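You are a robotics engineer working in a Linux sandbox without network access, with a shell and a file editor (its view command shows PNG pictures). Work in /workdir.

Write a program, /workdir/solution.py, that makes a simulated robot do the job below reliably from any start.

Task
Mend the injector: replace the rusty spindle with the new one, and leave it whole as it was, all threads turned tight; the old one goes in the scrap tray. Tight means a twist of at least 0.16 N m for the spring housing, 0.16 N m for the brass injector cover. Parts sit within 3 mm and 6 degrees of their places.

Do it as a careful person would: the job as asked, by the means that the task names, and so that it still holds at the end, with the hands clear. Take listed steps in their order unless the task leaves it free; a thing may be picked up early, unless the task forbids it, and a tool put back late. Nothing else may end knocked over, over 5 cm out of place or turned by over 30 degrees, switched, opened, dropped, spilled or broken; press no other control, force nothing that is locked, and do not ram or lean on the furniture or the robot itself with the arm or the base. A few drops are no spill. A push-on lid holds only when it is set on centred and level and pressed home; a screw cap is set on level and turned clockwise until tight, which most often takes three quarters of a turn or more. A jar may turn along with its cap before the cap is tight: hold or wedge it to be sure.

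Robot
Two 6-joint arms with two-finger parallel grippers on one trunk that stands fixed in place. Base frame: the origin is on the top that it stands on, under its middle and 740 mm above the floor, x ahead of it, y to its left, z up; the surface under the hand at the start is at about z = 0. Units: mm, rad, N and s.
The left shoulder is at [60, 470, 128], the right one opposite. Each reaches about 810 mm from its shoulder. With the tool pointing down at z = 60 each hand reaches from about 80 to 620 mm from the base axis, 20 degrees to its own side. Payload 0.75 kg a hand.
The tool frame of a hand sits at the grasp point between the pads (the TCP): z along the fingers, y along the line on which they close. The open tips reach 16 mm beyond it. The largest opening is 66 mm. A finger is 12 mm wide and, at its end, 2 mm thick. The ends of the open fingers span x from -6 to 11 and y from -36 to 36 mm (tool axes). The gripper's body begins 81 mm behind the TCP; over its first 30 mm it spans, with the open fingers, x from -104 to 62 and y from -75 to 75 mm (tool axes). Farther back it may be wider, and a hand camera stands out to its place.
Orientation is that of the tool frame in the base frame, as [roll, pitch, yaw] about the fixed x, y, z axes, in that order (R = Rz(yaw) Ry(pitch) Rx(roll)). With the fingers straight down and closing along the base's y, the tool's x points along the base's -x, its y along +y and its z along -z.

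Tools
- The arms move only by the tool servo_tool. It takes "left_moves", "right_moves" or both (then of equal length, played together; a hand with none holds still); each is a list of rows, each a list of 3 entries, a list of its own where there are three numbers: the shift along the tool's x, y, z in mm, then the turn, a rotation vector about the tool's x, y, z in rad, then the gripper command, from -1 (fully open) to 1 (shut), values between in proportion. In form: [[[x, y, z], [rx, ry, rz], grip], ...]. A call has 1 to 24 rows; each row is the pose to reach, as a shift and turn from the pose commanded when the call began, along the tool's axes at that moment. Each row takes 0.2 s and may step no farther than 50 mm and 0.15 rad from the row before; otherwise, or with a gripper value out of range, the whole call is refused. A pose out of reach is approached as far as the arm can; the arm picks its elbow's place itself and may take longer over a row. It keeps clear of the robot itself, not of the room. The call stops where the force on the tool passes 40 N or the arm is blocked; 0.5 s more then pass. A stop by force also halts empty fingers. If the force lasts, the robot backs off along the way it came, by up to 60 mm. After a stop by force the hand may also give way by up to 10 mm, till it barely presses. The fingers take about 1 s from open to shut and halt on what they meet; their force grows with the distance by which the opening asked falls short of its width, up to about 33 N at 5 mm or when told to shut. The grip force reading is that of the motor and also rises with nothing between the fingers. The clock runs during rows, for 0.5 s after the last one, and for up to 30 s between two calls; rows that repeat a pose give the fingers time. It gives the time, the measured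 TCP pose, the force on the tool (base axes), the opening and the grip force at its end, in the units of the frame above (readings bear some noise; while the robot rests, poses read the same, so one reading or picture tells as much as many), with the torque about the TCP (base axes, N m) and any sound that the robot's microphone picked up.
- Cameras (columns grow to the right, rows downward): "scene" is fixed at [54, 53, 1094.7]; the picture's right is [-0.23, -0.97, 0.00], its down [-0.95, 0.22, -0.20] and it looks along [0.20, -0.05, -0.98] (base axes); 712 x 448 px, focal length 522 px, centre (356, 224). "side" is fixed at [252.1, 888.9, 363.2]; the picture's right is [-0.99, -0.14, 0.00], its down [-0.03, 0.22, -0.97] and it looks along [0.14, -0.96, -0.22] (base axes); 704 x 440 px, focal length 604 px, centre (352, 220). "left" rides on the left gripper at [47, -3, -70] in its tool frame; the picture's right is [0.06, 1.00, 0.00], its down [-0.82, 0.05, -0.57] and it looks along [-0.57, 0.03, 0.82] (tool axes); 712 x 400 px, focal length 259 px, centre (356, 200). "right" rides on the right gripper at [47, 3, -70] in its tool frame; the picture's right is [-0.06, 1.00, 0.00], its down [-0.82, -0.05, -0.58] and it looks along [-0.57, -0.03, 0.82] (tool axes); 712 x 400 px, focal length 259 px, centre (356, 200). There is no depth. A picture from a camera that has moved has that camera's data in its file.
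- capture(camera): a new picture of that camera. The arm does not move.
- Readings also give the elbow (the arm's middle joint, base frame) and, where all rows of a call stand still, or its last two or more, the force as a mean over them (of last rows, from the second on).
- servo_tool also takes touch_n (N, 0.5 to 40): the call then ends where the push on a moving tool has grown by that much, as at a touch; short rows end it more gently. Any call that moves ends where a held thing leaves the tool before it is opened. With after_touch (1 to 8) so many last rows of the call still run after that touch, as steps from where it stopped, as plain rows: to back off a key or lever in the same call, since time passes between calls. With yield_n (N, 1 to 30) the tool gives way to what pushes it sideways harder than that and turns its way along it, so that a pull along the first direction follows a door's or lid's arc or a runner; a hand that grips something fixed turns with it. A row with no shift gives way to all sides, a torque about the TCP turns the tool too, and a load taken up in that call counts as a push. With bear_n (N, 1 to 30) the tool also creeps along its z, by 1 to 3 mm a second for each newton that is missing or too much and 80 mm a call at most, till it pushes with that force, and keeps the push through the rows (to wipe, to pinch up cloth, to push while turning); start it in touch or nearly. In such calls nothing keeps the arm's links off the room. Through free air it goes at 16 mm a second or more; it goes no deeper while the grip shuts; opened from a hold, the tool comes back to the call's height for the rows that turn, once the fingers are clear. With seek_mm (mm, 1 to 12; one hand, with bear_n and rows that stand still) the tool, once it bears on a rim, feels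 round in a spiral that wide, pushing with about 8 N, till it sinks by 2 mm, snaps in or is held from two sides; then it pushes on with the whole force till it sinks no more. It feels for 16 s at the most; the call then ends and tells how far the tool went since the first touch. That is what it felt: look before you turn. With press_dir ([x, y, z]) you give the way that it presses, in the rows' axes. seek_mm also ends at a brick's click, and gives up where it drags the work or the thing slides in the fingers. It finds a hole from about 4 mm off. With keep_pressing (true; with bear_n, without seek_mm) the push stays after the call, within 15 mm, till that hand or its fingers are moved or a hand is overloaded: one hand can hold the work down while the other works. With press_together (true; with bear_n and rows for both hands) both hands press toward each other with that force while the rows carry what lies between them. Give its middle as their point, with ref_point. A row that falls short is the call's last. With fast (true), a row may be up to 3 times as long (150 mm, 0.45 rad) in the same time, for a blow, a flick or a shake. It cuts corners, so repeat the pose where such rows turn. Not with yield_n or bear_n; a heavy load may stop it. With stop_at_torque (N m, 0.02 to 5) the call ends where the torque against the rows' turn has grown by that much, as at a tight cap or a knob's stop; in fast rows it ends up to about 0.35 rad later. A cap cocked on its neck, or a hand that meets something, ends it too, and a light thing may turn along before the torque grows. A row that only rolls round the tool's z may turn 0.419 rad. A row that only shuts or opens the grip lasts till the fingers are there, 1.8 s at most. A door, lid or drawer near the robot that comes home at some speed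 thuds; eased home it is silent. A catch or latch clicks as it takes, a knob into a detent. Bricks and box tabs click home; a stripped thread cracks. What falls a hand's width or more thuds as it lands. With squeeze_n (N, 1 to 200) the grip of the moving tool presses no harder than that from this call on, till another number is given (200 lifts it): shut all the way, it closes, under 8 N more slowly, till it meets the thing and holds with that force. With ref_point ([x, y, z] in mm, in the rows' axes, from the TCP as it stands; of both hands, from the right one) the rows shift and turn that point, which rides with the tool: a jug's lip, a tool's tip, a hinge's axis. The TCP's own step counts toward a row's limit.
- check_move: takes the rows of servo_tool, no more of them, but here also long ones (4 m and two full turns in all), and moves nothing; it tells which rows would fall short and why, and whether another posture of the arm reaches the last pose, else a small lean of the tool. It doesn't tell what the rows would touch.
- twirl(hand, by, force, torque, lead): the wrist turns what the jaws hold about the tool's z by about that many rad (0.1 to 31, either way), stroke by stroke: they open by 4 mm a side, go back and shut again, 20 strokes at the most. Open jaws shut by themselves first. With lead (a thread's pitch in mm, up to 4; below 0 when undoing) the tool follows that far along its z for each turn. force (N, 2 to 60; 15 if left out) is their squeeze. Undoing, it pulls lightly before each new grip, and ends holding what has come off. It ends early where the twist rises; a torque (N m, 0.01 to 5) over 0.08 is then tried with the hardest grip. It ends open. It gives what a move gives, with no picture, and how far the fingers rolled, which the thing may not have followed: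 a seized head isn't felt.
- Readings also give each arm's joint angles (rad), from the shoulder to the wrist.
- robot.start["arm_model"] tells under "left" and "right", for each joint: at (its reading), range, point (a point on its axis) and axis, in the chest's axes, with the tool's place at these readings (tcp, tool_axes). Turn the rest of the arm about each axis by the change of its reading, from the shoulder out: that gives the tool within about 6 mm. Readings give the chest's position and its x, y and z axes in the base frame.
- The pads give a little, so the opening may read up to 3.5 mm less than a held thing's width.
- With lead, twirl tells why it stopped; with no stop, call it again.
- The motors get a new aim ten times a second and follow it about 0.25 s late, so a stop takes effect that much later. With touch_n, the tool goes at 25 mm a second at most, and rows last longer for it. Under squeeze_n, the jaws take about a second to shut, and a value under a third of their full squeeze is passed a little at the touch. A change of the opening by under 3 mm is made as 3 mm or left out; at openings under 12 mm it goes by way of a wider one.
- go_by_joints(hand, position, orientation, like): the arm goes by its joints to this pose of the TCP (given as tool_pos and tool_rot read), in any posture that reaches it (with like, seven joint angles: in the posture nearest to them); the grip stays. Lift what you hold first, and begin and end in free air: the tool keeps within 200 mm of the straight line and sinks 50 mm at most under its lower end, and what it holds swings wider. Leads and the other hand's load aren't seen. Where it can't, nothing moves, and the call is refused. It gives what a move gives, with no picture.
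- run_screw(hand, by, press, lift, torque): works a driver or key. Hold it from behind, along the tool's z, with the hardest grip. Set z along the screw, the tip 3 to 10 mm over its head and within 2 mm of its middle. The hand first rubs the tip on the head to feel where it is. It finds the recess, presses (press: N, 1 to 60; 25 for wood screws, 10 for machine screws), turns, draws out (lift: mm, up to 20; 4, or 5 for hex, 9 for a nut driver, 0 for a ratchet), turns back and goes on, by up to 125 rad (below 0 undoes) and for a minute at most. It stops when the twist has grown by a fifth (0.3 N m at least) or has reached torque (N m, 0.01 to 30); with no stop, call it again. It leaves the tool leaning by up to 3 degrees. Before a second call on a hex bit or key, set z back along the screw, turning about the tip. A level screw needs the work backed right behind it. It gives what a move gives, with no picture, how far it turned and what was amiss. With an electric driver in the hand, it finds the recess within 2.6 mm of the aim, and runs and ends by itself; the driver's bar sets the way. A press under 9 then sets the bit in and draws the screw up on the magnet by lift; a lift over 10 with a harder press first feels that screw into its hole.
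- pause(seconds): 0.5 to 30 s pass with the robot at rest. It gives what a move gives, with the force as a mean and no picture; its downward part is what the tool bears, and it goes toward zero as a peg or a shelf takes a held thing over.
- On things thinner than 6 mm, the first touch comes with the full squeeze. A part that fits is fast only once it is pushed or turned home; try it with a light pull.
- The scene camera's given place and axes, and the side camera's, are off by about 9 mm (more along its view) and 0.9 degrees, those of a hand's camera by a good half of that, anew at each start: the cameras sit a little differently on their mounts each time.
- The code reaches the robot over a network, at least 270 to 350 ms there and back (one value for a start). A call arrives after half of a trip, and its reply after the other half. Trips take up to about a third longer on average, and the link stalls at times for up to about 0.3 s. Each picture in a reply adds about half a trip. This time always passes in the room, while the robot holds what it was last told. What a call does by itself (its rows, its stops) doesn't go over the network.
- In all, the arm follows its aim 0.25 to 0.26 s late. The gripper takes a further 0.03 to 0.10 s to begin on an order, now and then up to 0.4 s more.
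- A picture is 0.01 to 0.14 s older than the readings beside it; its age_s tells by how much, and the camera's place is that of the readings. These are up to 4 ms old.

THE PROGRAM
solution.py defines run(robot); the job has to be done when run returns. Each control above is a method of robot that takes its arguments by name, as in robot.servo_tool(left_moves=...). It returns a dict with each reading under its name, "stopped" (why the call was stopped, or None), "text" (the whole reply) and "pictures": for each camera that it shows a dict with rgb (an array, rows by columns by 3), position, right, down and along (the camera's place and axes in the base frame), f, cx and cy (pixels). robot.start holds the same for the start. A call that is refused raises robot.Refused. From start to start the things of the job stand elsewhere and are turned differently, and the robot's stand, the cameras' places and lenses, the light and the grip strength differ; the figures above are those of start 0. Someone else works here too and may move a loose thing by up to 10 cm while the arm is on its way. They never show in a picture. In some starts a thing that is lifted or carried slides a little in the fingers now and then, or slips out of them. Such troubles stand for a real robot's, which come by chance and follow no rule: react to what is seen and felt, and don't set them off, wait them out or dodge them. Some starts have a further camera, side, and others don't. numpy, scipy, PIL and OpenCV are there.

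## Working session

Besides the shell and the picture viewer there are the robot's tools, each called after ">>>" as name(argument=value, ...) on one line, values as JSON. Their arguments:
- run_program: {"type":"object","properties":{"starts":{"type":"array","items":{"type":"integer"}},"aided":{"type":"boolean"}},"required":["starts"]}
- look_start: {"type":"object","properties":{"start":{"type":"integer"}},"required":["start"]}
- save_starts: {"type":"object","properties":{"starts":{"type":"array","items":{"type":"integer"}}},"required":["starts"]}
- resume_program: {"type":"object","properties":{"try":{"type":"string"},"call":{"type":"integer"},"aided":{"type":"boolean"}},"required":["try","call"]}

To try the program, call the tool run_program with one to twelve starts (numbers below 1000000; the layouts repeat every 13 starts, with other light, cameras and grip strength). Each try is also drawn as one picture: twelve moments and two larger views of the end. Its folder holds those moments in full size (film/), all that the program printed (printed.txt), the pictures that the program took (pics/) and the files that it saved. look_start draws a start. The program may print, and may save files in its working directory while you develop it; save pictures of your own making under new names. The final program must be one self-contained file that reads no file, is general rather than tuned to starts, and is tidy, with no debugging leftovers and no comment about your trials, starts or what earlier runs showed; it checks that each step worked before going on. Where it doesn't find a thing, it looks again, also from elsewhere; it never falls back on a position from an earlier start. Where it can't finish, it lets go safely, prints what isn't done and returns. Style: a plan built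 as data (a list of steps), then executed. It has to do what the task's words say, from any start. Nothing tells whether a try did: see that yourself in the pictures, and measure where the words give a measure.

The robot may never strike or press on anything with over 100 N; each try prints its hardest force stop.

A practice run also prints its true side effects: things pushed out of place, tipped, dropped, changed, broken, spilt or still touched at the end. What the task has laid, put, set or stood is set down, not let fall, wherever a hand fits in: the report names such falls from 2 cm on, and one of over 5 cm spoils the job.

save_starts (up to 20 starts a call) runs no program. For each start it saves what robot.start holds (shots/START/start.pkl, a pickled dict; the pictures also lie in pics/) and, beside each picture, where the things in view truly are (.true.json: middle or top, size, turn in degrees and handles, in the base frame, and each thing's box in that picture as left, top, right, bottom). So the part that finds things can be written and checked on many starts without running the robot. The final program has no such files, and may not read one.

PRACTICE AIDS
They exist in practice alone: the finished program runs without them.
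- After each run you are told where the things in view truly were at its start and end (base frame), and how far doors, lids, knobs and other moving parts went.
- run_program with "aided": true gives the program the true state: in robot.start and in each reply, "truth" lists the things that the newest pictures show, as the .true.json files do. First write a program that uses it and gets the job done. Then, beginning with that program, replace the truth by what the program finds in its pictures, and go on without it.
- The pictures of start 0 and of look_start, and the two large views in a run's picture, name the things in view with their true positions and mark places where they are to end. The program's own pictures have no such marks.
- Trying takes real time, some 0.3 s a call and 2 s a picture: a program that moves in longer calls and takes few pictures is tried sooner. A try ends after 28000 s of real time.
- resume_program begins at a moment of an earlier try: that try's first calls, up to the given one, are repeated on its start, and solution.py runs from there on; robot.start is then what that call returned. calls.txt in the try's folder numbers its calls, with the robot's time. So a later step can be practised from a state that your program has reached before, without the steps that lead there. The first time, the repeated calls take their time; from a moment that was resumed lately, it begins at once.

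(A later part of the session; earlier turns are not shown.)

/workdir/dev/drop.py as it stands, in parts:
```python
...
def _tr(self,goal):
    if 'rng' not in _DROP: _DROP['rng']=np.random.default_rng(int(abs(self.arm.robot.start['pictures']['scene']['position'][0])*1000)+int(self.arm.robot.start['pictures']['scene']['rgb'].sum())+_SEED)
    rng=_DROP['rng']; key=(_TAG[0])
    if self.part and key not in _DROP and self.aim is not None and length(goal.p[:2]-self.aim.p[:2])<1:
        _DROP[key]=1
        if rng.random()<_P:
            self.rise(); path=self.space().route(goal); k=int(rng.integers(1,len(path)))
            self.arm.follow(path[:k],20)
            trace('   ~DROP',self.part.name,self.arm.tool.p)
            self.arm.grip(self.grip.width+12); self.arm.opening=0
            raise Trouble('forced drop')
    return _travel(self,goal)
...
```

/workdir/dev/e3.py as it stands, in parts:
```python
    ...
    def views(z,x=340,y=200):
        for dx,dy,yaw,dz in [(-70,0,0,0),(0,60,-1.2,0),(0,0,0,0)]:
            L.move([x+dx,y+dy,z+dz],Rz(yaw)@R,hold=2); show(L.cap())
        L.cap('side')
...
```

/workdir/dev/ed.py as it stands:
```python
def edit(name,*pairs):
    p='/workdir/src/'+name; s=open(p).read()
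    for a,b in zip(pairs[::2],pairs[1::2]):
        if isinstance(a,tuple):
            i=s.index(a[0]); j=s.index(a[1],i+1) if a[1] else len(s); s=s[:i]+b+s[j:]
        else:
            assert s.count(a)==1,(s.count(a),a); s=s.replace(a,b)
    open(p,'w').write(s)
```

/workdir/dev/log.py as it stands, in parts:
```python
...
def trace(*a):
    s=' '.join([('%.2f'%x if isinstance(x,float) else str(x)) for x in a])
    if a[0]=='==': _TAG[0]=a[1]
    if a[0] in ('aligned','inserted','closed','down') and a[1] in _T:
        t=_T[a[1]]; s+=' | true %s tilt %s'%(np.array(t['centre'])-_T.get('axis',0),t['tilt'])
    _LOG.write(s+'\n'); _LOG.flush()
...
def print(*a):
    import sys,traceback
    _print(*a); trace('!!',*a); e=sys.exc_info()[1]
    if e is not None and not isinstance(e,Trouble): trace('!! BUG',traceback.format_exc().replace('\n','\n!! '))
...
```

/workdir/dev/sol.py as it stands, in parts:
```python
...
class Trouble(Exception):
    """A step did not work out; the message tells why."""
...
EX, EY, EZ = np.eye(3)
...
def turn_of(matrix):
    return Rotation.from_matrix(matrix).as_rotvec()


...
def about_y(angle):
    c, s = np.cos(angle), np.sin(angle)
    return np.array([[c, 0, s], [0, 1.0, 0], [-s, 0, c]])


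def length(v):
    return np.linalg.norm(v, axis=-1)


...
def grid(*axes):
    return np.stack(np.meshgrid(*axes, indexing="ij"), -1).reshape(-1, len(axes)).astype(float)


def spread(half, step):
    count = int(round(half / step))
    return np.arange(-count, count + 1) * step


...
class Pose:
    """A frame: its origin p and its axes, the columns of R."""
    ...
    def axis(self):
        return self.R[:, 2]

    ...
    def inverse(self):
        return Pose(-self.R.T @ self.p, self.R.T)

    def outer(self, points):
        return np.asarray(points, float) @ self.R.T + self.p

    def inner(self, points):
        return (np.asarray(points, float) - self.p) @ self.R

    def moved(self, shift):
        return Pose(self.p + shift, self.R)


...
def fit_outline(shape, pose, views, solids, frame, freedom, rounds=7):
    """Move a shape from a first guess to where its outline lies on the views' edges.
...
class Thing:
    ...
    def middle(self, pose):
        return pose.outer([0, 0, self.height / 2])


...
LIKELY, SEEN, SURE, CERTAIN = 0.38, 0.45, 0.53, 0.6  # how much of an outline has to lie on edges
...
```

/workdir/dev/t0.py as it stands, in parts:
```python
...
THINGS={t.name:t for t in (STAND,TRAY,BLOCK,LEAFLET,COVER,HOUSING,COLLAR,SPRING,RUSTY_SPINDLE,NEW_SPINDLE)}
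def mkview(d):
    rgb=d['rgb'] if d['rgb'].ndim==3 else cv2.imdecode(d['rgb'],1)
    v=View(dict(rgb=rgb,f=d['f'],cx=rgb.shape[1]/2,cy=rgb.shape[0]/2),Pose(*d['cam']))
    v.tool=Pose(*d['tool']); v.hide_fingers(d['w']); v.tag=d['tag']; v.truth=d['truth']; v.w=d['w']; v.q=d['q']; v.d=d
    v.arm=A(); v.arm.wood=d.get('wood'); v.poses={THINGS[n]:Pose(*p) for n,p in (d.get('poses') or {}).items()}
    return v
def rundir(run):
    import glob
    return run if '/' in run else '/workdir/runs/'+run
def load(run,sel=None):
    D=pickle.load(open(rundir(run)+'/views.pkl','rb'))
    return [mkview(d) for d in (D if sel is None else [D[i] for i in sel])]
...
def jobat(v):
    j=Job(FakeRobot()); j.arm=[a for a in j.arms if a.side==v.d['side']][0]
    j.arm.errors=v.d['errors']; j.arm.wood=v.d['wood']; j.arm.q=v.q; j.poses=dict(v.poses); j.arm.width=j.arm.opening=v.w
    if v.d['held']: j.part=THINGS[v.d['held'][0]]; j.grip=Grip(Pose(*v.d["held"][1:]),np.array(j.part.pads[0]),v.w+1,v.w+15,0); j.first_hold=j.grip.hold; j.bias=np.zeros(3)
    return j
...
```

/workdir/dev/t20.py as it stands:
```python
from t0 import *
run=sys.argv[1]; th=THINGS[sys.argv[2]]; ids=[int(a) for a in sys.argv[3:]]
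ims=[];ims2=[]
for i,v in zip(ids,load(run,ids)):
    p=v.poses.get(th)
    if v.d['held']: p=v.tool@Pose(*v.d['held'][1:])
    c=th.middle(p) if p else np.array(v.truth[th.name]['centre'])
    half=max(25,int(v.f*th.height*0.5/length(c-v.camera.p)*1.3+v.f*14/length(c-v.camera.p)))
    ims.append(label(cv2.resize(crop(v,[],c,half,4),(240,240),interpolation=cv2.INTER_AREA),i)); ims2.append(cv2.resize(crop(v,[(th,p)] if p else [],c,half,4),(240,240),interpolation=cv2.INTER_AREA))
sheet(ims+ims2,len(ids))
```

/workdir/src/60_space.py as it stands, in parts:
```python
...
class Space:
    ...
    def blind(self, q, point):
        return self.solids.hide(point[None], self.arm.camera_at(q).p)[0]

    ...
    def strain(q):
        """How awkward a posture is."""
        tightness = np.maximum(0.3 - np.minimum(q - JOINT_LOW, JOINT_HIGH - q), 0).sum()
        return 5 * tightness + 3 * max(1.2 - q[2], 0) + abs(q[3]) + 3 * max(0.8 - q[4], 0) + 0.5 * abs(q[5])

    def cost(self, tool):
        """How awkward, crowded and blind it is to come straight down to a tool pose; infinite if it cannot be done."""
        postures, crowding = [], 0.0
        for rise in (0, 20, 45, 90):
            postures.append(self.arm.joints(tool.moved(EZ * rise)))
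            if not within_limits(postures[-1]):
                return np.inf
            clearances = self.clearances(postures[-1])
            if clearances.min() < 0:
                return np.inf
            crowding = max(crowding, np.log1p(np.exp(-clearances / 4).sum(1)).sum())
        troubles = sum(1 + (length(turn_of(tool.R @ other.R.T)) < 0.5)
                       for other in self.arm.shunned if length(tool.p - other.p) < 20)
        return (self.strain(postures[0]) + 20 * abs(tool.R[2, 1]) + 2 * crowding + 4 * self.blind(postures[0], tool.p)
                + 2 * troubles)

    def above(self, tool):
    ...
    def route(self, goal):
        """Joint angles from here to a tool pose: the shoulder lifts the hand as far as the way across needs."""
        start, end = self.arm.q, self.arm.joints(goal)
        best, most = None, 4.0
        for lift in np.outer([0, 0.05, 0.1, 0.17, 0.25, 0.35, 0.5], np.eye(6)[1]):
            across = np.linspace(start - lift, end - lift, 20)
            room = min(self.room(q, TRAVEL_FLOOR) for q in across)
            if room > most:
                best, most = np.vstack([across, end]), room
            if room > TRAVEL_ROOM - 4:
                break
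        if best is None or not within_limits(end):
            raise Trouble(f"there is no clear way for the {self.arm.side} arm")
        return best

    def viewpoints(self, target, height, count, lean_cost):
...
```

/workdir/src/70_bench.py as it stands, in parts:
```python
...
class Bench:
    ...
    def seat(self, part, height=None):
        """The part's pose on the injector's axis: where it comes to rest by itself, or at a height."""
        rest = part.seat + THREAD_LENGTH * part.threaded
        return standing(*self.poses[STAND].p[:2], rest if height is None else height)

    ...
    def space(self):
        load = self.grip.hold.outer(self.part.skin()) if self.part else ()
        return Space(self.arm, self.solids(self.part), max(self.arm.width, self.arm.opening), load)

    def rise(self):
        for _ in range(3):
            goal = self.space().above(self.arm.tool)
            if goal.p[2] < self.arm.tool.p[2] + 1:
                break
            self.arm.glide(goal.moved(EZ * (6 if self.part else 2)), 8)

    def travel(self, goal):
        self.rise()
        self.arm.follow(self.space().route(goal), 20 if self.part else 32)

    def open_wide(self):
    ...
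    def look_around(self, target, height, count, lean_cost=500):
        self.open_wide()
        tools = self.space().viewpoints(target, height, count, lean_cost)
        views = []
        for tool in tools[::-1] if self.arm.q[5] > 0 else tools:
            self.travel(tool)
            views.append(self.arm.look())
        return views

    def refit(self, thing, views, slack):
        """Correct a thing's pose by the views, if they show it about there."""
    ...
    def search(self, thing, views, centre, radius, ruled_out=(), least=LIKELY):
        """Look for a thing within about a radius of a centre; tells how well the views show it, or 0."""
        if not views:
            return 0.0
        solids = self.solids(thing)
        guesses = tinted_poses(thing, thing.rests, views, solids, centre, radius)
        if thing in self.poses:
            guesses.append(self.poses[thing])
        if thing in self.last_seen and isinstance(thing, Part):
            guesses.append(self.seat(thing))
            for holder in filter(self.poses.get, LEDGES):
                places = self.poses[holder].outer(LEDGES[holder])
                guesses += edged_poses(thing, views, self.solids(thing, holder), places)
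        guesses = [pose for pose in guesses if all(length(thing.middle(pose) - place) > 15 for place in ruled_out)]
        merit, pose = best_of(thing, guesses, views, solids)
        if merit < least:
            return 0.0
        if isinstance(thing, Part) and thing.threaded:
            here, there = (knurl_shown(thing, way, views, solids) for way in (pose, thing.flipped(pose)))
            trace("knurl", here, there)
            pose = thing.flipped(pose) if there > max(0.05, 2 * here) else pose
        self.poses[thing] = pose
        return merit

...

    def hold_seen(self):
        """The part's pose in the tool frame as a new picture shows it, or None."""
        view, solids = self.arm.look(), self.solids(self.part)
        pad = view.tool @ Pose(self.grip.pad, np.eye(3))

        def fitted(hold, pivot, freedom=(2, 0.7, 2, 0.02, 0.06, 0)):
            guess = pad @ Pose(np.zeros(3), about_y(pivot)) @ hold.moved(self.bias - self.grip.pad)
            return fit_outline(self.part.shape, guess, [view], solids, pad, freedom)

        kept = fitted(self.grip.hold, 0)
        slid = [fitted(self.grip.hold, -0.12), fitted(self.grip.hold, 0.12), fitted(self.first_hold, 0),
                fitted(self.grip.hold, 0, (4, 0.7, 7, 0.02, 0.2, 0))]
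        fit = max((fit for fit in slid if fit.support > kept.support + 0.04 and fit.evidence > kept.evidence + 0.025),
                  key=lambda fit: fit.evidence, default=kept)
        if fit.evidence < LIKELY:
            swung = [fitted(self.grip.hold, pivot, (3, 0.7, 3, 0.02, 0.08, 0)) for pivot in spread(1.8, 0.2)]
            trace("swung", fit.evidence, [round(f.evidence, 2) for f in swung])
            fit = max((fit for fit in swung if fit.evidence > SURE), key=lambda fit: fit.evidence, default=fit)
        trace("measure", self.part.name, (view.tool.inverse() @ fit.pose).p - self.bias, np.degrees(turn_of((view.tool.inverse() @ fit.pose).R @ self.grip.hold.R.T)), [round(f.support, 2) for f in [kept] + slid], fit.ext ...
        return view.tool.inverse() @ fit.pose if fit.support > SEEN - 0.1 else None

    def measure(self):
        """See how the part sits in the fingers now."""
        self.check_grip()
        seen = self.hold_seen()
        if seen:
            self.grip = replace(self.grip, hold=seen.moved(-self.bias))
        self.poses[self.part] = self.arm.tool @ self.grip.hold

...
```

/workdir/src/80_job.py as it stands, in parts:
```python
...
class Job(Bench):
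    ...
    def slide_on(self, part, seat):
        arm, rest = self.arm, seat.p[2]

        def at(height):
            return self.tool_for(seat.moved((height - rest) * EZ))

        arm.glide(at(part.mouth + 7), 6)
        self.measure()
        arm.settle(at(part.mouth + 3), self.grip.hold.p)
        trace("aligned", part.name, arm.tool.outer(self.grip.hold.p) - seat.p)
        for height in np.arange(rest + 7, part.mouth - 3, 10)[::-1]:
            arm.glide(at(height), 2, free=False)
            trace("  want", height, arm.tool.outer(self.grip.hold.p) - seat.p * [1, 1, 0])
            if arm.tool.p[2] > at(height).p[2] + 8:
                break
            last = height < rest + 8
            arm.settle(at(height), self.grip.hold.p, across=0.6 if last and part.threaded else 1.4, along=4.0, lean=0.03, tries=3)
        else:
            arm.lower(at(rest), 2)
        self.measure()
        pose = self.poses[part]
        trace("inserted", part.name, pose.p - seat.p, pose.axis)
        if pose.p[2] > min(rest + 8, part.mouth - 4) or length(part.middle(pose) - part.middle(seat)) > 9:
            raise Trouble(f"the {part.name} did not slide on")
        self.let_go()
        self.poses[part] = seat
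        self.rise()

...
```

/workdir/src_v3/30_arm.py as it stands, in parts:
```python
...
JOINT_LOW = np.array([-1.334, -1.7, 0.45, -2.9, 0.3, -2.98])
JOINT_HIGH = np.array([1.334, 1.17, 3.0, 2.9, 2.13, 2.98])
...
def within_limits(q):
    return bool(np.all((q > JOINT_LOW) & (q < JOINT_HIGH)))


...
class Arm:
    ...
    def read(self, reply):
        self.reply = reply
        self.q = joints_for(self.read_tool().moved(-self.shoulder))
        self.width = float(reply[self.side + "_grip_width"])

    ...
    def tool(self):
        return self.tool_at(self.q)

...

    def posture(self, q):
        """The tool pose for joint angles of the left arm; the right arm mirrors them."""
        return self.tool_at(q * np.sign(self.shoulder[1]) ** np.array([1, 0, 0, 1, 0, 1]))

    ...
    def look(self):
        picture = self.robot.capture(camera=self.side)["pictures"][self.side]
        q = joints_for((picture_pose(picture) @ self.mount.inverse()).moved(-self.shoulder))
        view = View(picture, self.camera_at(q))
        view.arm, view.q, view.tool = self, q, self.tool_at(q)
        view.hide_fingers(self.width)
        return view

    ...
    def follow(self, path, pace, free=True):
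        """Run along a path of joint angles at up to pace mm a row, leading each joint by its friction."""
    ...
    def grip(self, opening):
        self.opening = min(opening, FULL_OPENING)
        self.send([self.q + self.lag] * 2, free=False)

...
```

```bash
cd /workdir; for s in 29 50 51; do echo "#### $s"; grep -a -n "" runs/025_start$s/log.txt | sed -n '/== fit the new spindle 0/,/== fit the spring/p' | cut -c1-200 | grep -v "notice\|\[view\|^[0-9]*:refit" | head -42; done
```

```text
#### 29
246:== fit the new spindle 0 601.70
260:  way left 1.21 4.62 [-1.31  0.18  1.96 -0.08  0.77  0.66]
265:closed new spindle 8.60 | true [ 16. -78.  38.] tilt 0
267:measure new spindle [18.15  0.64 62.41] [-0.22 -0.73  0.  ] [0.7, 0.7, 0.7, 0.7, 0.7] 127
268:bias new spindle [ 0.1  -0.   -0.23] [-0.04  1.44 -0.31]
270:swung 0.34 [0.31, 0.3, 0.27, 0.21, 0.4, 0.15, 0.24, 0.24, 0.21, 0.36, 0.34, 0.21, 0.17, 0.2, 0.2, 0.15, 0.15, 0.18, 0.19]
271:measure new spindle [25.09  0.53 65.33] [0.37 5.66 0.02] [0.16, 0.19, 0.39, 0.39, 0.28] 252
273:swung 0.36 [0.23, 0.27, 0.19, 0.41, 0.2, 0.33, 0.21, 0.25, 0.38, 0.37, 0.37, 0.33, 0.25, 0.23, 0.25, 0.23, 0.24, 0.26, 0.25]
274:measure new spindle [24.32  0.68 69.27] [-0.4   0.35  0.  ] [0.42, 0.43, 0.42, 0.4, 0.44] 257
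276:swung 0.37 [0.17, 0.22, 0.33, 0.21, 0.34, 0.33, 0.25, 0.2, 0.39, 0.37, 0.37, 0.34, 0.26, 0.24, 0.26, 0.24, 0.2, 0.26, 0.26]
277:measure new spindle [24.86  0.51 67.29] [ 0.25  0.18 -0.  ] [0.42, 0.44, 0.43, 0.42, 0.43] 253
278:aligned new spindle [-0.21  0.95 30.56] | true [ -3.  -3. 131.] tilt 10
279:  want 81.00 [-1.37 -2.55 87.02]
280:   ~reply 680.20 stopped in row 5 (left hand): the force on the tool passed its limit at 47 N (the readings are from after the stop); the commanded pose is now the measured one ['stops so far: 1, 
281:!! Trouble in the step 'fit the new spindle': the left arm was stopped: stopped in row 5 (left hand): the force on the tool passed its limit at 47 N (the readings are from after the stop); the com
282:== fit the new spindle 1 680.20
284:measure new spindle [ 9.23  0.08 57.11] [  0.41 -14.37   0.  ] [0.29, 0.37, 0.28, 0.3, 0.68] 171
286:measure new spindle [ 9.03  0.14 56.91] [-0.08 -0.38  0.  ] [0.66, 0.66, 0.66, 0.34, 0.66] 172
287:aligned new spindle [10.28  2.41 34.23] | true [ 10.   1. 134.] tilt 1
288:   ~force 706.20 [-0.4, 4.6, 30.3] [138.14 137.2  152.86]
289:  want 81.00 [11.57 -4.18 95.25]
291:measure new spindle [10.43  0.31 56.79] [-0.15  1.78  0.  ] [0.65, 0.65, 0.64, 0.36, 0.65] 173
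292:inserted new spindle [11.69 -2.78 31.13] [-0.01  0.01  1.  ] | true [ 10.  -3. 131.] tilt 1
293:!! Trouble in the step 'fit the new spindle': the new spindle did not slide on
294:== fit the new spindle 2 706.20
295:   ~force 708.30 [0.1, 2.3, 29.6] [138.28 136.69 152.79]
297:measure new spindle [ 9.75  0.49 57.15] [-0.23 -0.69 -0.  ] [0.74, 0.74, 0.74, 0.36, 0.74] 173
299:measure new spindle [ 9.98  0.44 57.53] [0.04 0.57 0.  ] [0.74, 0.74, 0.74, 0.4, 0.74] 175
300:aligned new spindle [-0.44 -0.11 32.36] | true [ -2.   0. 133.] tilt 1
301:  want 81.00 [ 1.38 -0.29 80.04]
302:  want 71.00 [ 1.43 -0.23 71.9 ]
304:measure new spindle [ 9.75  0.49 57.37] [-0.07 -0.4   0.  ] [0.72, 0.72, 0.6, 0.47, 0.72] 133
305:inserted new spindle [ 1.2  -0.61  0.9 ] [0.01 0.01 1.  ] | true [  0.   0. 102.] tilt 0
318:== fit the spring 0 750.20
#### 50
230:== fit the new spindle 0 635.00
244:  way left 6.00 6.24 [-1.06  0.33  1.87 -0.17  0.8   0.75]
249:closed new spindle 8.80 | true [   2. -131.   10.] tilt 99
251:measure new spindle [-49.79  -0.14  14.57] [-1.4  -1.47 -0.  ] [0.71, 0.71, 0.72, 0.71, 0.71] 174
252:bias new spindle [ 0.06 -0.   -0.09] [ 0.5  -0.63  0.26]
254:measure new spindle [-49.89  -0.1   14.64] [-2.17 -0.15  0.  ] [0.72, 0.71, 0.73, 0.72, 0.71] 176
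255:!! Trouble in the step 'fit the new spindle': the hand has no room to place the new spindle
256:== fit the new spindle 1 688.40
258:measure new spindle [-49.66   0.09  14.55] [-1.88  0.47 -0.  ] [0.7, 0.58, 0.7, 0.7, 0.7] 174
259:down new spindle [0.85 0.35 0.5 ] | true [ 101. -101.   10.] tilt 99
275:  way left 6.00 5.96 [-0.97  0.38  1.79  0.12  0.8  -0.5 ]
280:closed new spindle 8.80 | true [ 101. -102.   10.] tilt 98
282:measure new spindle [-50.74   0.02  14.4 ] [-2.66 -1.2   0.  ] [0.64, 0.59, 0.66, 0.64, 0.49] 172
283:bias new spindle [-0.09  0.    0.13] [ 0.56 -0.11  0.62]
285:measure new spindle [-50.56   0.2   14.32] [-2.71  0.2   0.  ] [0.68, 0.67, 0.7, 0.68, 0.68] 171
286:!! Trouble in the step 'fit the new spindle': the hand has no room to place the new spindle
287:== fit the new spindle 2 764.90
289:measure new spindle [-50.67  -0.08  13.94] [-0.23 -0.76  0.  ] [0.73, 0.73, 0.73, 0.71, 0.73] 177
290:down new spindle [-0.25 -1.28  0.19] | true [ -20. -132.   10.] tilt 98
306:  way left 6.00 6.84 [-1.12  0.3   1.93 -0.14  0.75  0.58]
311:closed new spindle 8.80 | true [ -20. -133.   10.] tilt 98
313:measure new spindle [-51.23  -0.19  14.08] [-1.89 -1.38  0.  ] [0.69, 0.68, 0.71, 0.69, 0.69] 173
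314:bias new spindle [-0.17  0.01  0.23] [-0.88  0.18 -0.29]
316:measure new spindle [-51.31  -0.12  13.68] [-1.68 -0.66  0.  ] [0.71, 0.71, 0.73, 0.71, 0.71] 174
317:!! Trouble in the step 'fit the new spindle': the hand has no room to place the new spindle
318:== fit the new spindle 3 844.40
320:measure new spindle [-51.44  -0.14  13.59] [-1.2 -0.3  0. ] [0.65, 0.64, 0.67, 0.65, 0.65] 177
321:down new spindle [ 0.58 -1.25  0.49] | true [ -50. -132.   10.] tilt 98
322:   ~moved 858.30 new spindle [190.0, 68.0, 10.0] -> [195.0, 68.0, 10.0] 99 tool [197.41  84.79  20.01]
338:  way left 5.41 8.21 [-1.17  0.21  2.11 -0.23  0.51  0.51]
343:closed new spindle 8.60 | true [ -45. -132.   10.] tilt 99
345:measure new spindle [-49.52  -0.03  23.  ] [-1.18 -0.13 -0.  ] [0.75, 0.75, 0.75, 0.75, 0.75] 167
346:bias new spindle [ 0.09 -0.   -0.13] [ 0.14 -0.04 -0.09]
348:measure new spindle [-50.02   0.18  23.52] [-1.12 -0.35  0.  ] [0.68, 0.68, 0.69, 0.68, 0.68] 166
350:measure new spindle [-49.04   0.2   23.19] [-0.21  1.22  0.  ] [0.66, 0.66, 0.67, 0.67, 0.67] 163
352:measure new spindle [-48.8    0.02  23.03] [0.76 0.33 0.  ] [0.71, 0.71, 0.71, 0.71, 0.71] 163
353:aligned new spindle [ 0.31 -0.22 33.24] | true [  0.  -2. 134.] tilt 0
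354:  want 81.00 [-0.27  0.62 78.92]
355:  want 71.00 [ 0.46  0.31 70.83]
357:measure new spindle [-48.3   -0.47  19.96] [ 1.12 -1.89  0.  ] [0.68, 0.67, 0.68, 0.68, 0.68] 116
358:inserted new spindle [0.79 1.75 1.31] [-0.01 -0.    1.  ] | true [  0.  -1. 102.] tilt 2
371:== fit the spring 0 981.00
#### 51
255:== fit the new spindle 0 691.90
269:  way left 4.60 6.74 [-0.3   0.51  1.72 -0.82  0.92  1.81]
274:closed new spindle 8.80 | true [129.   0.  10.] tilt 98
276:measure new spindle [-43.93  -0.54  36.8 ] [ 1.62 -0.38  0.  ] [0.7, 0.7, 0.7, 0.7, 0.7] 131
277:bias new spindle [ 0.66 -0.03 -1.03] [-0.43  0.05 -1.73]
279:measure new spindle [-45.22  -0.27  38.3 ] [-0.42 -0.4  -0.  ] [0.65, 0.66, 0.66, 0.65, 0.65] 134
281:measure new spindle [-44.24  -0.45  38.76] [ 0.16  1.1  -0.  ] [0.76, 0.76, 0.76, 0.75, 0.76] 132
283:measure new spindle [-44.38  -0.53  38.42] [ 0.11 -0.28 -0.  ] [0.76, 0.76, 0.75, 0.75, 0.76] 132
284:aligned new spindle [ 0.2  -0.26 34.16] | true [  0.   0. 135.] tilt 1
285:  want 81.00 [ 0.1  -1.03 91.59]
287:measure new spindle [-44.35  -1.17  37.77] [ 0.88 -0.24  0.  ] [0.73, 0.73, 0.72, 0.68, 0.73] 133
288:inserted new spindle [ 0.94 -1.11 27.95] [-0.02  0.01  1.  ] | true [  0.  -1. 128.] tilt 1
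289:!! Trouble in the step 'fit the new spindle': the new spindle did not slide on
290:== fit the new spindle 1 773.90
292:measure new spindle [-44.13  -0.27  38.17] [-1.37  0.32 -0.  ] [0.75, 0.74, 0.75, 0.75, 0.75] 131
294:measure new spindle [-43.96  -0.35  38.15] [0.14 0.13 0.  ] [0.75, 0.75, 0.74, 0.74, 0.75] 132
295:aligned new spindle [-0.27 -0.27 33.89] | true [  0.   0. 134.] tilt 1
296:  want 81.00 [ 0.25 -0.5  80.25]
297:  want 71.00 [ 0.25 -0.4  70.34]
299:measure new spindle [-43.78  -0.06  38.19] [-0.41  0.2   0.  ] [0.77, 0.77, 0.77, 0.77, 0.77] 105
300:inserted new spindle [ 0.62 -0.16  1.55] [-0.01 -0.01  1.  ] | true [  1.   0. 102.] tilt 1
313:== fit the spring 0 826.30
```

```bash
cd /workdir/dev; grep -a -n "" ../runs/025_start29/log.txt | sed -n '265,286p' | grep "view"; python3 t20.py 025_start29 "new spindle" 80 81 82 83 84 85 86
```

```text
266:   [view 81]
269:   [view 82]
272:   [view 83]
275:   [view 84]
283:   [view 85]
285:   [view 86]
```

View /workdir/m0.png

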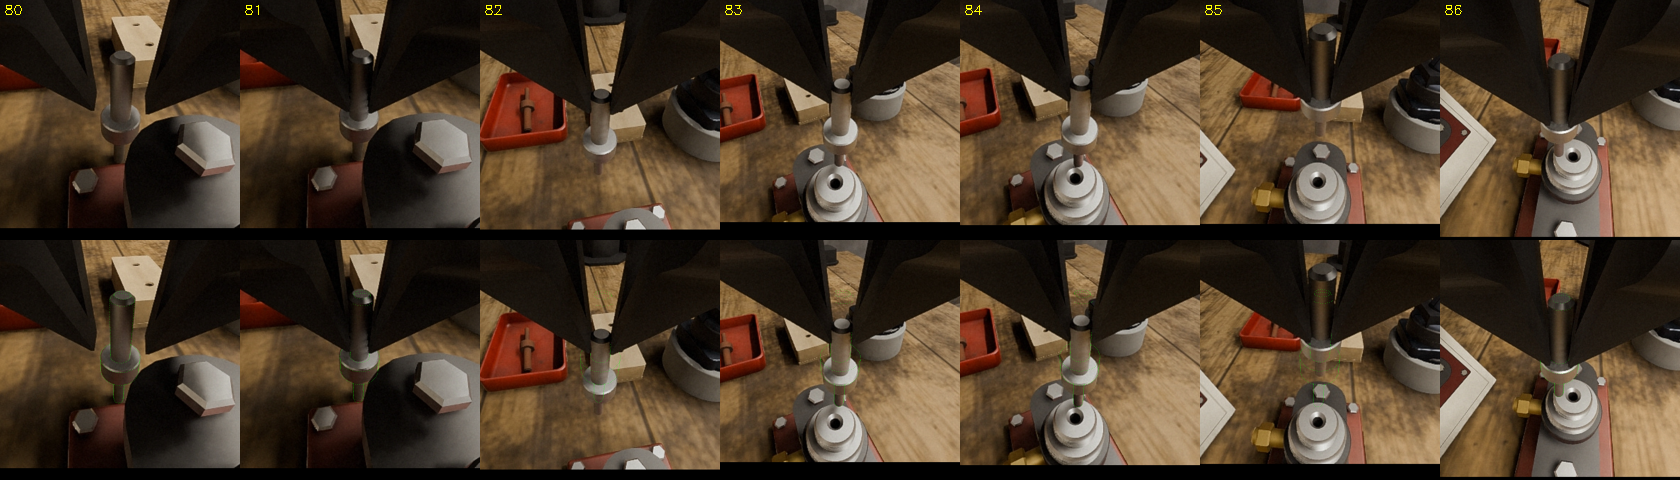

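```bash
cd /workdir/dev; cat > t25.py <<'E'
from t0 import *
import glob
# true slides in the hand: change of the true centre in the tool frame between successive in-hand views
for run in sys.argv[1:]:
    D=pickle.load(open(rundir(run)+'/views.pkl','rb')); last=None
    off=np.array(D[-1]['poses']['injector'][0])*[1,1,0]-np.array(next(d['truth'] for d in D if 'brass injector cover' in d['truth'])['brass injector cover']['centre'])*[1,1,0]
    for i,d in enumerate(D):
        if not d['held'] or d['w']>60 or d['held'][0] not in d['truth']: last=None; continue
        t=d['truth'][d['held'][0]]; c=Pose(*d['tool']).inner(np.array(t['centre'])+off)
        if last is not None and length(c-last)>4.5: print(run[-11:],i,d['held'][0],d['tag'][:22],(c-last).round(1),'tilt',lt,t['tilt'],'w',d['w'])
        last=c; lt=t['tilt']
E
python3 t25.py $(ls ../runs | grep "^02[1235]")
```

```text
021_start14 49 bronze spring collar set the collar aside [-3.1 -4.1 -0.8] tilt 1 1 w 19.7
021_start14 69 rusty spindle lay the rusty spindle  [-5.8  3.6  2.2] tilt 0 53 w 8.7
021_start14 70 rusty spindle lay the rusty spindle  [ 6.2  3.7 -2.8] tilt 53 52 w 8.7
021_start14 71 rusty spindle lay the rusty spindle  [ 6.3 -5.2 -1.7] tilt 52 52 w 8.7
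021_start14 72 rusty spindle lay the rusty spindle  [-2.2  5.2 -0.5] tilt 52 68 w 8.7
021_start14 145 brass injector cover fit the cover [-4.1  3.5 -0.8] tilt 1 0 w 47.3
021_start16 30 brass injector cover unscrew the cover and  [ 5.1 -2.4  0.2] tilt 1 1 w 47.5
021_start16 49 bronze spring collar set the collar aside [-4.  -3.9  0. ] tilt 1 1 w 20.0
021_start16 59 blue pressure spring set the spring aside [ 0.2 10.2  0.4] tilt 1 3 w 18.6
021_start16 69 rusty spindle lay the rusty spindle  [1.3 7.3 0.1] tilt 1 60 w 8.6
021_start16 70 rusty spindle lay the rusty spindle  [ 4.9 -3.3 -2.1] tilt 60 60 w 8.6
021_start16 72 rusty spindle lay the rusty spindle  [-3.3  5.8  0.5] tilt 61 65 w 8.6
021_start16 98 blue pressure spring fit the spring [ 1.1 -9.9 -0.4] tilt 1 1 w 18.4
021_start16 111 bronze spring collar fit the collar [ 2.4  3.9 -0.7] tilt 0 3 w 19.7
021_start16 124 spring housing fit the spring housing [-4.2  1.6  0.4] tilt 1 0 w 34.8
021_start16 145 brass injector cover fit the cover [-3.6  4.   0.5] tilt 0 0 w 47.2
022_start15 66 rusty spindle lay the rusty spindle  [-2.3 -4.2  0.1] tilt 43 43 w 8.8
022_start18 38 spring housing unscrew the spring hou [ 5.8 -0.7 -0.8] tilt 2 1 w 35.3
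022_start18 65 rusty spindle lay the rusty spindle  [-5.4  4.3  1.4] tilt 0 52 w 8.6
022_start18 66 rusty spindle lay the rusty spindle  [ 5.7  1.8 -2.9] tilt 52 52 w 8.6
022_start18 67 rusty spindle lay the rusty spindle  [ 6.8 -4.8 -1.7] tilt 52 53 w 8.6
022_start18 68 rusty spindle lay the rusty spindle  [-3.6  4.4 -0.8] tilt 53 68 w 8.6
022_start18 80 new spindle fit the new spindle [ 3.3 -3.7  1.1] tilt 1 1 w 8.6
022_start18 93 blue pressure spring fit the spring [-3.9  2.3 -1.1] tilt 0 0 w 18.7
022_start18 119 spring housing fit the spring housing [-4.6  1.3 -0.8] tilt 0 0 w 35.3
023_start26 92 blue pressure spring fit the spring [-2.3  0.2  8.2] tilt 0 2 w 18.3
023_start27 30 brass injector cover unscrew the cover and  [ 4.9 -1.7  0.1] tilt 3 1 w 47.3
023_start27 47 bronze spring collar set the collar aside [-2.8 -3.4 -1.3] tilt 0 2 w 19.7
023_start27 65 rusty spindle lay the rusty spindle  [-5.3  2.9  3.3] tilt 1 53 w 8.5
023_start27 66 rusty spindle lay the rusty spindle  [ 6.8  3.3 -2.6] tilt 53 52 w 8.8
023_start27 67 rusty spindle lay the rusty spindle  [ 5.9 -4.8 -2.5] tilt 52 52 w 8.8
023_start27 68 rusty spindle lay the rusty spindle  [-3.6  4.1 -1.3] tilt 52 77 w 8.8
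023_start27 106 bronze spring collar fit the collar [2.8 3.7 0.8] tilt 0 3 w 19.7
023_start27 150 brass injector cover fit the cover [-6.8  0.6  0.2] tilt 0 1 w 47.3
023_start28 66 rusty spindle lay the rusty spindle  [-2.5 -5.3  1.1] tilt 43 43 w 8.7
023_start28 67 rusty spindle lay the rusty spindle  [-2.3  4.8 -0.5] tilt 43 43 w 8.7
023_start29 30 brass injector cover unscrew the cover and  [ 5.7 -2.7  0.2] tilt 4 1 w 47.6
023_start29 38 spring housing unscrew the spring hou [ 4.5 -2.6  0.6] tilt 3 0 w 35.2
023_start29 47 bronze spring collar set the collar aside [5.5 0.5 1. ] tilt 0 1 w 19.8
023_start29 56 blue pressure spring set the spring aside [ 0.3  9.  -0.6] tilt 1 1 w 18.6
023_start29 65 rusty spindle lay the rusty spindle  [ 1.4  7.2 -0.1] tilt 0 61 w 8.7
023_start29 66 rusty spindle lay the rusty spindle  [ 5.2 -3.5 -1.3] tilt 61 60 w 8.7
023_start29 68 rusty spindle lay the rusty spindle  [-3.9  6.8 -1. ] tilt 60 77 w 8.7
023_start29 82 new spindle fit the new spindle [ 3.2  0.9 -5.2] tilt 4 5 w 8.6
023_start29 88 new spindle put down what the hand [  2.7 -11.5  -1.6] tilt 19 88 w 8.7
023_start31 38 spring housing unscrew the spring hou [ 5.  -1.6  0.9] tilt 2 1 w 35.3
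023_start31 65 rusty spindle lay the rusty spindle  [-6.8  4.   1.1] tilt 0 51 w 8.6
023_start31 66 rusty spindle lay the rusty spindle  [ 6.9  2.5 -2.2] tilt 51 52 w 8.6
023_start31 67 rusty spindle lay the rusty spindle  [ 5.8 -5.8 -2.4] tilt 52 52 w 8.6
023_start31 68 rusty spindle lay the rusty spindle  [-3.7  5.1 -0.5] tilt 52 68 w 8.6
023_start31 80 new spindle fit the new spindle [ 2.8 -4.2  1. ] tilt 1 1 w 8.6
023_start31 118 bronze spring collar fit the collar [-5.9  4.7 -0.6] tilt 0 4 w 19.8
023_start31 131 spring housing fit the spring housing [-4.7  0.2 -1.6] tilt 0 1 w 35.3
025_start29 30 brass injector cover unscrew the cover and  [ 4.9 -1.9 -0.7] tilt 3 1 w 47.5
025_start29 47 bronze spring collar set the collar aside [4.6 0.6 0.4] tilt 1 1 w 19.8
025_start29 56 blue pressure spring set the spring aside [-0.1 -8.2 -1.6] tilt 1 7 w 18.2
025_start29 68 rusty spindle lay the rusty spindle  [ 1.5  6.3 -0.4] tilt 1 77 w 8.7
025_start29 69 rusty spindle lay the rusty spindle  [ 5.  -2.4 -1.5] tilt 77 77 w 8.7
025_start29 71 rusty spindle lay the rusty spindle  [-4.5  8.   2.7] tilt 78 68 w 8.7
025_start29 82 new spindle fit the new spindle [ 5.2  0.7 20.2] tilt 0 0 w 8.7
025_start29 85 new spindle fit the new spindle [ -9.   -0.6 -26. ] tilt 7 14 w 8.8
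025_start29 101 blue pressure spring fit the spring [-1.   8.7  0.6] tilt 1 3 w 18.3
025_start29 114 bronze spring collar fit the collar [ 4.7  0.5 -0.7] tilt 0 4 w 19.8
025_start29 127 spring housing fit the spring housing [-4.9  1.6  0.4] tilt 0 1 w 34.8
025_start29 148 brass injector cover fit the cover [-1.7  8.2  0.6] tilt 0 1 w 47.1
025_start44 38 spring housing unscrew the spring hou [ 4.9 -1.   1.2] tilt 2 1 w 34.8
025_start44 65 rusty spindle lay the rusty spindle  [ 1.   5.4 -1.8] tilt 0 9 w 8.4
025_start44 66 rusty spindle lay the rusty spindle  [-6.6 -1.1  2.9] tilt 9 10 w 8.8
025_start44 67 rusty spindle lay the rusty spindle  [-0.1 -9.3 -3.9] tilt 10 61 w 8.8
025_start44 80 new spindle fit the new spindle [ 3.6 -3.3  0.9] tilt 0 1 w 8.4
025_start44 119 spring housing fit the spring housing [-4.4  1.1 -0.7] tilt 0 0 w 34.8
```

```bash
cd /workdir/dev; cat > e_tmp.py <<'E'
from ed import edit
edit('70_bench.py',
('    def hold_seen(self):','    def measure(self):'),
'''    def hold_seen(self):
        """The part's pose in the tool frame as a new picture shows it, or None.  It may have pivoted or slid down."""
        view, solids, hold = self.arm.look(), self.solids(self.part), self.grip.hold
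        pad = view.tool @ Pose(self.grip.pad, np.eye(3))

        def fitted(start, pivot=0.0, slide=0.0, freedom=(2, 0.7, 2, 0.02, 0.06, 0)):
            guess = pad @ Pose(np.zeros(3), about_y(pivot)) @ start.moved(self.bias - self.grip.pad)
            return fit_outline(self.part.shape, guess.moved(-slide * EZ), [view], solids, Pose(pad.p, guess.R), freedom)

        def best(fits, default, support, evidence):
            better = [fit for fit in fits if fit.support > support and fit.evidence > default.evidence + evidence]
            return max(better, key=lambda fit: fit.evidence, default=default)

        kept = fitted(hold)
        near = [fitted(hold, -0.12), fitted(hold, 0.12), fitted(self.first_hold),
                fitted(hold, freedom=(4, 0.7, 7, 0.02, 0.2, 0))]
        fit = best(near, kept, kept.support + 0.04, 0.025)
        if fit.support < CERTAIN or fit.evidence < LIKELY:
            far = np.vstack([grid(spread(1.8, 0.2), [0]), grid(spread(0.2, 0.2), range(6, 31, 6))])
            wide = [fitted(hold, pivot, slide, (3, 0.7, 3, 0.02, 0.08, 0)) for pivot, slide in far]
            trace("swung", fit.support, fit.evidence, max((round(f.evidence, 2), round(f.support, 2), k) for k, f in enumerate(wide)))
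            fit = best(wide, fit, CERTAIN, 0.1)
        trace("measure", self.part.name, (view.tool.inverse() @ fit.pose).p - self.bias, np.degrees(turn_of((view.tool.inverse() @ fit.pose).R @ self.grip.hold.R.T)), [round(f.support, 2) for f in [fit, kept] + near], fit.extent)
        return view.tool.inverse() @ fit.pose if fit.support > SEEN - 0.1 else None

''',
'''        for tool in tools[::-1] if self.arm.q[5] > 0 else tools:
            self.travel(tool)
            views.append(self.arm.look())
''','''        for tool in tools[::-1] if self.arm.q[5] > 0 else tools:
            self.rise()
            if self.space().route(tool) is not None:
                self.travel(tool)
                views.append(self.arm.look())
''',
'''        self.arm.follow(self.space().route(goal), 20 if self.part else 32)
''','''        path = self.space().route(goal)
        if path is None:
            raise Trouble(f"there is no clear way for the {self.arm.side} arm")
        self.arm.follow(path, 20 if self.part else 32)
''',
'''        guesses = [pose for pose in guesses if all(length(thing.middle(pose) - place) > 15 for place in ruled_out)]
''','''        guesses = [pose for pose in guesses if any(arm.faces(thing.middle(pose)) for arm in self.arms)
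                   and all(length(thing.middle(pose) - place) > 15 for place in ruled_out)]
''')
edit('60_space.py',
'"""Joint angles from here to a tool pose: the shoulder lifts the hand as far as the way across needs."""','"""Joint angles from here to a tool pose, or None.  The shoulder lifts the hand as far as the way needs."""',
'''        if best is None or not within_limits(end):
            raise Trouble(f"there is no clear way for the {self.arm.side} arm")
        return best
''','''        return best if within_limits(end) else None
''',
'''        tightness = np.maximum(0.3 - np.minimum(q - JOINT_LOW, JOINT_HIGH - q), 0).sum()
        return 5 * tightness +''','''        tightness = np.maximum(0.3 - np.minimum(q - JOINT_LOW, JOINT_HIGH - q), 0).sum()
        return 5 * tightness +''',
'''        return (self.strain(postures[0]) + 20 * abs(tool.R[2, 1]) + 2 * crowding + 4 * self.blind(postures[0], tool.p)
                + 2 * troubles)
''','''        leeway = np.minimum(postures - JOINT_LOW, JOINT_HIGH - postures).min()
        return (self.strain(postures[0]) + 3 * np.exp(-leeway / 0.03) + 20 * abs(tool.R[2, 1]) + 2 * crowding
                + 4 * self.blind(postures[0], tool.p) + 2 * troubles)
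''')
edit('30_arm.py',
'''    def posture(self, q):''','''    def faces(self, point):
        """Whether a point is roughly within its sweep."""
        x, y, _ = point - self.shoulder
        return np.hypot(x, y) < 750 and abs(np.arctan2(y, x)) < JOINT_HIGH[0] + 0.35

    def posture(self, q):''')
edit('80_job.py',
'''        trace("aligned", part.name, arm.tool.outer(self.grip.hold.p) - seat.p)
''','''        trace("aligned", part.name, arm.tool.outer(self.grip.hold.p) - seat.p)
        if length((arm.tool.outer(self.grip.hold.p) - seat.p)[:2]) > 2.5:
            raise Trouble(f"the {part.name} cannot be lined up with its seat")
''')
E
python3 e_tmp.py; python3 - <<'E'
p='/workdir/dev/drop.py'; s=open(p).read()
s=s.replace("path=self.space().route(goal); k=int(rng.integers(1,len(path)))","path=self.space().route(goal); k=int(rng.integers(1,len(path)))")
E
./build.sh log.py; cat > t24.py <<'E'
from t0 import *
cv2.setNumThreads(1)
LOG=[]
sol.trace=lambda *a:LOG.append(a)
n=k=0; rng=np.random.default_rng(0); res={}
for run in sys.argv[1:]:
    D=pickle.load(open(rundir(run)+'/views.pkl','rb'))
    for i,d in enumerate(D):
        if not d['held'] or d['w']>60 or d['w']<3: continue
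        part=THINGS[d['held'][0]]
        if part.name not in d['truth']: continue
        v=mkview(d); j=jobat(v); j.arm.look=lambda:v; LOG.clear()
        h=j.hold_seen(); n+=1
        sw=[a for a in LOG if a[0]=='swung']
        dz=None if h is None else (part.middle(v.tool@h)[2]-d['truth'][part.name]['centre'][2]).round()
        if sw:
            k+=1
            tl=None if h is None else np.degrees(np.arccos((v.tool@h).axis[2])).round()
            if sw[0][3][1]>0.6 and sw[0][3][0]>sw[0][2]+0.1 or h is None or abs(dz)>4: print(run[-11:],i,part.name,'true',d['truth'][part.name]['tilt'],'got',tl,dz,'s %.2f ev %.2f'%sw[0][1:3],'best',sw[0][3],flush=True)
        elif rng.random()<0.08:
            s=rng.uniform(8,24)*min(1,part.height/50); j.grip.hold=j.first_hold=v.tool.inverse()@(v.tool@h).moved(s*EZ); LOG.clear(); h2=j.hold_seen()
            e=99 if h2 is None else length(h2.p-h.p); res.setdefault(part.name,[]).append((round(s),round(e),LOG[-1][4][0]) if e>2.5 else 0)
print(n,k)
for a,b in res.items(): print(a,len(b),[x for x in b if x])
E
R=$(ls ../runs | grep "^02[1235]"); A=$(echo "$R" | awk 'NR%2'); B=$(echo "$R" | awk 'NR%2==0'); (OPENBLAS_NUM_THREADS=1 python3 t24.py $A > /tmp/a.txt 2>&1 & OPENBLAS_NUM_THREADS=1 python3 t24.py $B > /tmp/b.txt 2>&1; wait); cat /tmp/a.txt /tmp/b.txt
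```

```text
021_start16 100 blue pressure spring true 1 got 10.0 -27.0 s 0.55 ev 0.40 best (0.5, 0.81, 33)
755 7
brass injector cover 15 []
blue pressure spring 9 [(10, 8, 0.64), (9, 4, 0.67), (9, 9, 0.58), (9, 11, 0.59), (9, 4, 0.73)]
rusty spindle 5 [(10, 13, 0.66), (14, 11, 0.67), (9, 4, 0.64), (19, 5, 0.61)]
bronze spring collar 7 []
spring housing 8 []
new spindle 4 []
023_start27 64 rusty spindle true 1 got 9.0 6.0 s 0.54 ev 0.41 best (0.42, 0.55, 9)
023_start29 64 rusty spindle true 0 got 9.0 -7.0 s 0.58 ev 0.40 best (0.42, 0.53, 22)
023_start29 65 rusty spindle true 61 got 52.0 -10.0 s 0.54 ev 0.37 best (0.36, 0.54, 9)
023_start29 67 rusty spindle true 60 got 52.0 -9.0 s 0.55 ev 0.37 best (0.36, 0.54, 8)
023_start29 86 new spindle true 19 got None None s 0.32 ev 0.27 best (0.5, 0.58, 23)
023_start29 87 new spindle true 19 got None None s 0.34 ev 0.29 best (0.43, 0.5, 23)
023_start29 88 new spindle true 88 got None None s 0.25 ev 0.21 best (0.39, 0.47, 28)
023_start37 78 new spindle true 98 got 95.0 -6.0 s 0.66 ev 0.27 best (0.27, 0.66, 9)
025_start29 29 brass injector cover true 3 got 3.0 1.0 s 0.52 ev 0.42 best (0.57, 0.73, 24)
025_start29 82 new spindle true 0 got 0.0 1.0 s 0.43 ev 0.37 best (0.65, 0.74, 32)
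025_start29 83 new spindle true 7 got 8.0 1.0 s 0.43 ev 0.37 best (0.7, 0.8, 26)
025_start29 84 new spindle true 7 got 8.0 1.0 s 0.45 ev 0.39 best (0.68, 0.78, 30)
678 19
brass injector cover 14 []
blue pressure spring 9 [(9, 4, 0.76), (9, 5, 0.72), (9, 8, 0.67), (7, 3, 0.66)]
rusty spindle 4 [(10, 3, 0.63), (14, 17, 0.67)]
bronze spring collar 11 []
spring housing 3 []
new spindle 4 [(11, 9, 0.66)]
```

```bash
cd /workdir/dev; cat > e_tmp.py <<'E'
from ed import edit
edit('70_bench.py',
('        kept = fitted(hold)','            wide = ['),
'''        kept, slides = fitted(hold), np.arange(4, self.part.height / 2.2, 5)
        near = [fitted(hold, -0.12), fitted(hold, 0.12), fitted(self.first_hold),
                fitted(hold, freedom=(4, 0.7, 7, 0.02, 0.2, 0))] + [fitted(hold, 0, slide) for slide in slides[:3]]
        fit = best(near, kept, kept.support + 0.04, 0.025)
        if fit.support < CERTAIN or fit.evidence < LIKELY:
            far = np.vstack([grid(spread(1.8, 0.2), [0]), grid(spread(0.2, 0.2), slides)])
''')
E
python3 e_tmp.py; ./build.sh log.py; sed -i 's/^            if sw\[0\]\[3\]\[1\]>0.6.*: print(/            if sw[0][3][1]>0.6 and sw[0][3][0]>sw[0][2]+0.1 or h is None or abs(dz)>4: print(/; s/^        elif rng.random()<0.08:/        elif abs(dz)>4.5 and d["truth"][part.name]["tilt"]<30: print("DZ",run[-11:],i,part.name,dz,LOG[-1][4])\n        elif rng.random()<0.08:/' t24.py
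R=$(ls ../runs | grep "^02[1235]"); A=$(echo "$R" | awk 'NR%2'); B=$(echo "$R" | awk 'NR%2==0'); (OPENBLAS_NUM_THREADS=1 python3 t24.py $A > /tmp/a.txt 2>&1 & OPENBLAS_NUM_THREADS=1 python3 t24.py $B > /tmp/b.txt 2>&1; wait); cat /tmp/a.txt /tmp/b.txt
```

```text
DZ 021_start16 100 blue pressure spring -12.0 [0.6, 0.55, 0.54, 0.58, 0.55, 0.54, 0.6, 0.6]
DZ 022_start6 118 blue pressure spring -7.0 [0.69, 0.69, 0.69, 0.69, 0.69, 0.69, 0.69, 0.68]
DZ 022_start6 120 blue pressure spring -5.0 [0.64, 0.64, 0.68, 0.64, 0.64, 0.41, 0.64, 0.6]
DZ 023_start28 94 blue pressure spring -9.0 [0.82, 0.77, 0.75, 0.77, 0.77, 0.77, 0.77, 0.82]
DZ 023_start30 55 blue pressure spring -8.0 [0.82, 0.77, 0.74, 0.77, 0.77, 0.78, 0.82, 0.81]
DZ 025_start25 100 blue pressure spring -7.0 [0.78, 0.67, 0.65, 0.66, 0.67, 0.66, 0.72, 0.78]
DZ 025_start25 101 blue pressure spring -6.0 [0.77, 0.72, 0.75, 0.72, 0.72, 0.73, 0.77, 0.76]
755 6
brass injector cover 12 []
blue pressure spring 9 []
rusty spindle 4 [(10, 13, 0.66)]
bronze spring collar 11 []
spring housing 9 []
new spindle 3 []
DZ 023_start25 55 blue pressure spring -6.0 [0.82, 0.63, 0.62, 0.72, 0.63, 0.62, 0.82, 0.68]
DZ 023_start25 56 blue pressure spring -7.0 [0.76, 0.67, 0.67, 0.69, 0.67, 0.69, 0.76, 0.74]
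023_start27 64 rusty spindle true 1 got 9.0 6.0 s 0.54 ev 0.41 best (0.42, 0.55, 9)
DZ 023_start29 55 blue pressure spring -7.0 [0.83, 0.74, 0.72, 0.73, 0.74, 0.75, 0.83, 0.78]
DZ 023_start29 63 rusty spindle -8.0 [0.63, 0.53, 0.55, 0.63, 0.53, 0.64, 0.53, 0.56, 0.55]
023_start29 64 rusty spindle true 0 got 9.0 -7.0 s 0.58 ev 0.40 best (0.43, 0.54, 22)
023_start29 65 rusty spindle true 61 got 52.0 -10.0 s 0.54 ev 0.37 best (0.38, 0.58, 19)
023_start29 67 rusty spindle true 60 got 52.0 -9.0 s 0.55 ev 0.37 best (0.39, 0.46, 38)
023_start29 82 new spindle true 5 got 2.0 -20.0 s 0.52 ev 0.44 best (0.52, 0.62, 39)
023_start29 83 new spindle true 19 got 6.0 -18.0 s 0.40 ev 0.34 best (0.49, 0.57, 25)
023_start29 85 new spindle true 9 got 5.0 -19.0 s 0.51 ev 0.43 best (0.48, 0.57, 39)
023_start29 86 new spindle true 19 got 7.0 -13.0 s 0.41 ev 0.35 best (0.5, 0.59, 25)
023_start29 87 new spindle true 19 got 6.0 -14.0 s 0.40 ev 0.34 best (0.49, 0.57, 25)
023_start29 88 new spindle true 88 got None None s 0.30 ev 0.26 best (0.35, 0.42, 24)
023_start37 78 new spindle true 98 got 95.0 -6.0 s 0.66 ev 0.27 best (0.28, 0.68, 26)
DZ 025_start50 118 blue pressure spring -7.0 [0.8, 0.8, 0.75, 0.8, 0.8, 0.79, 0.8, 0.8]
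678 16
brass injector cover 12 []
blue pressure spring 9 []
rusty spindle 8 [(14, 17, 0.67)]
bronze spring collar 7 []
spring housing 5 [(21, 3, 0.63), (20, 3, 0.61)]
new spindle 3 []
```

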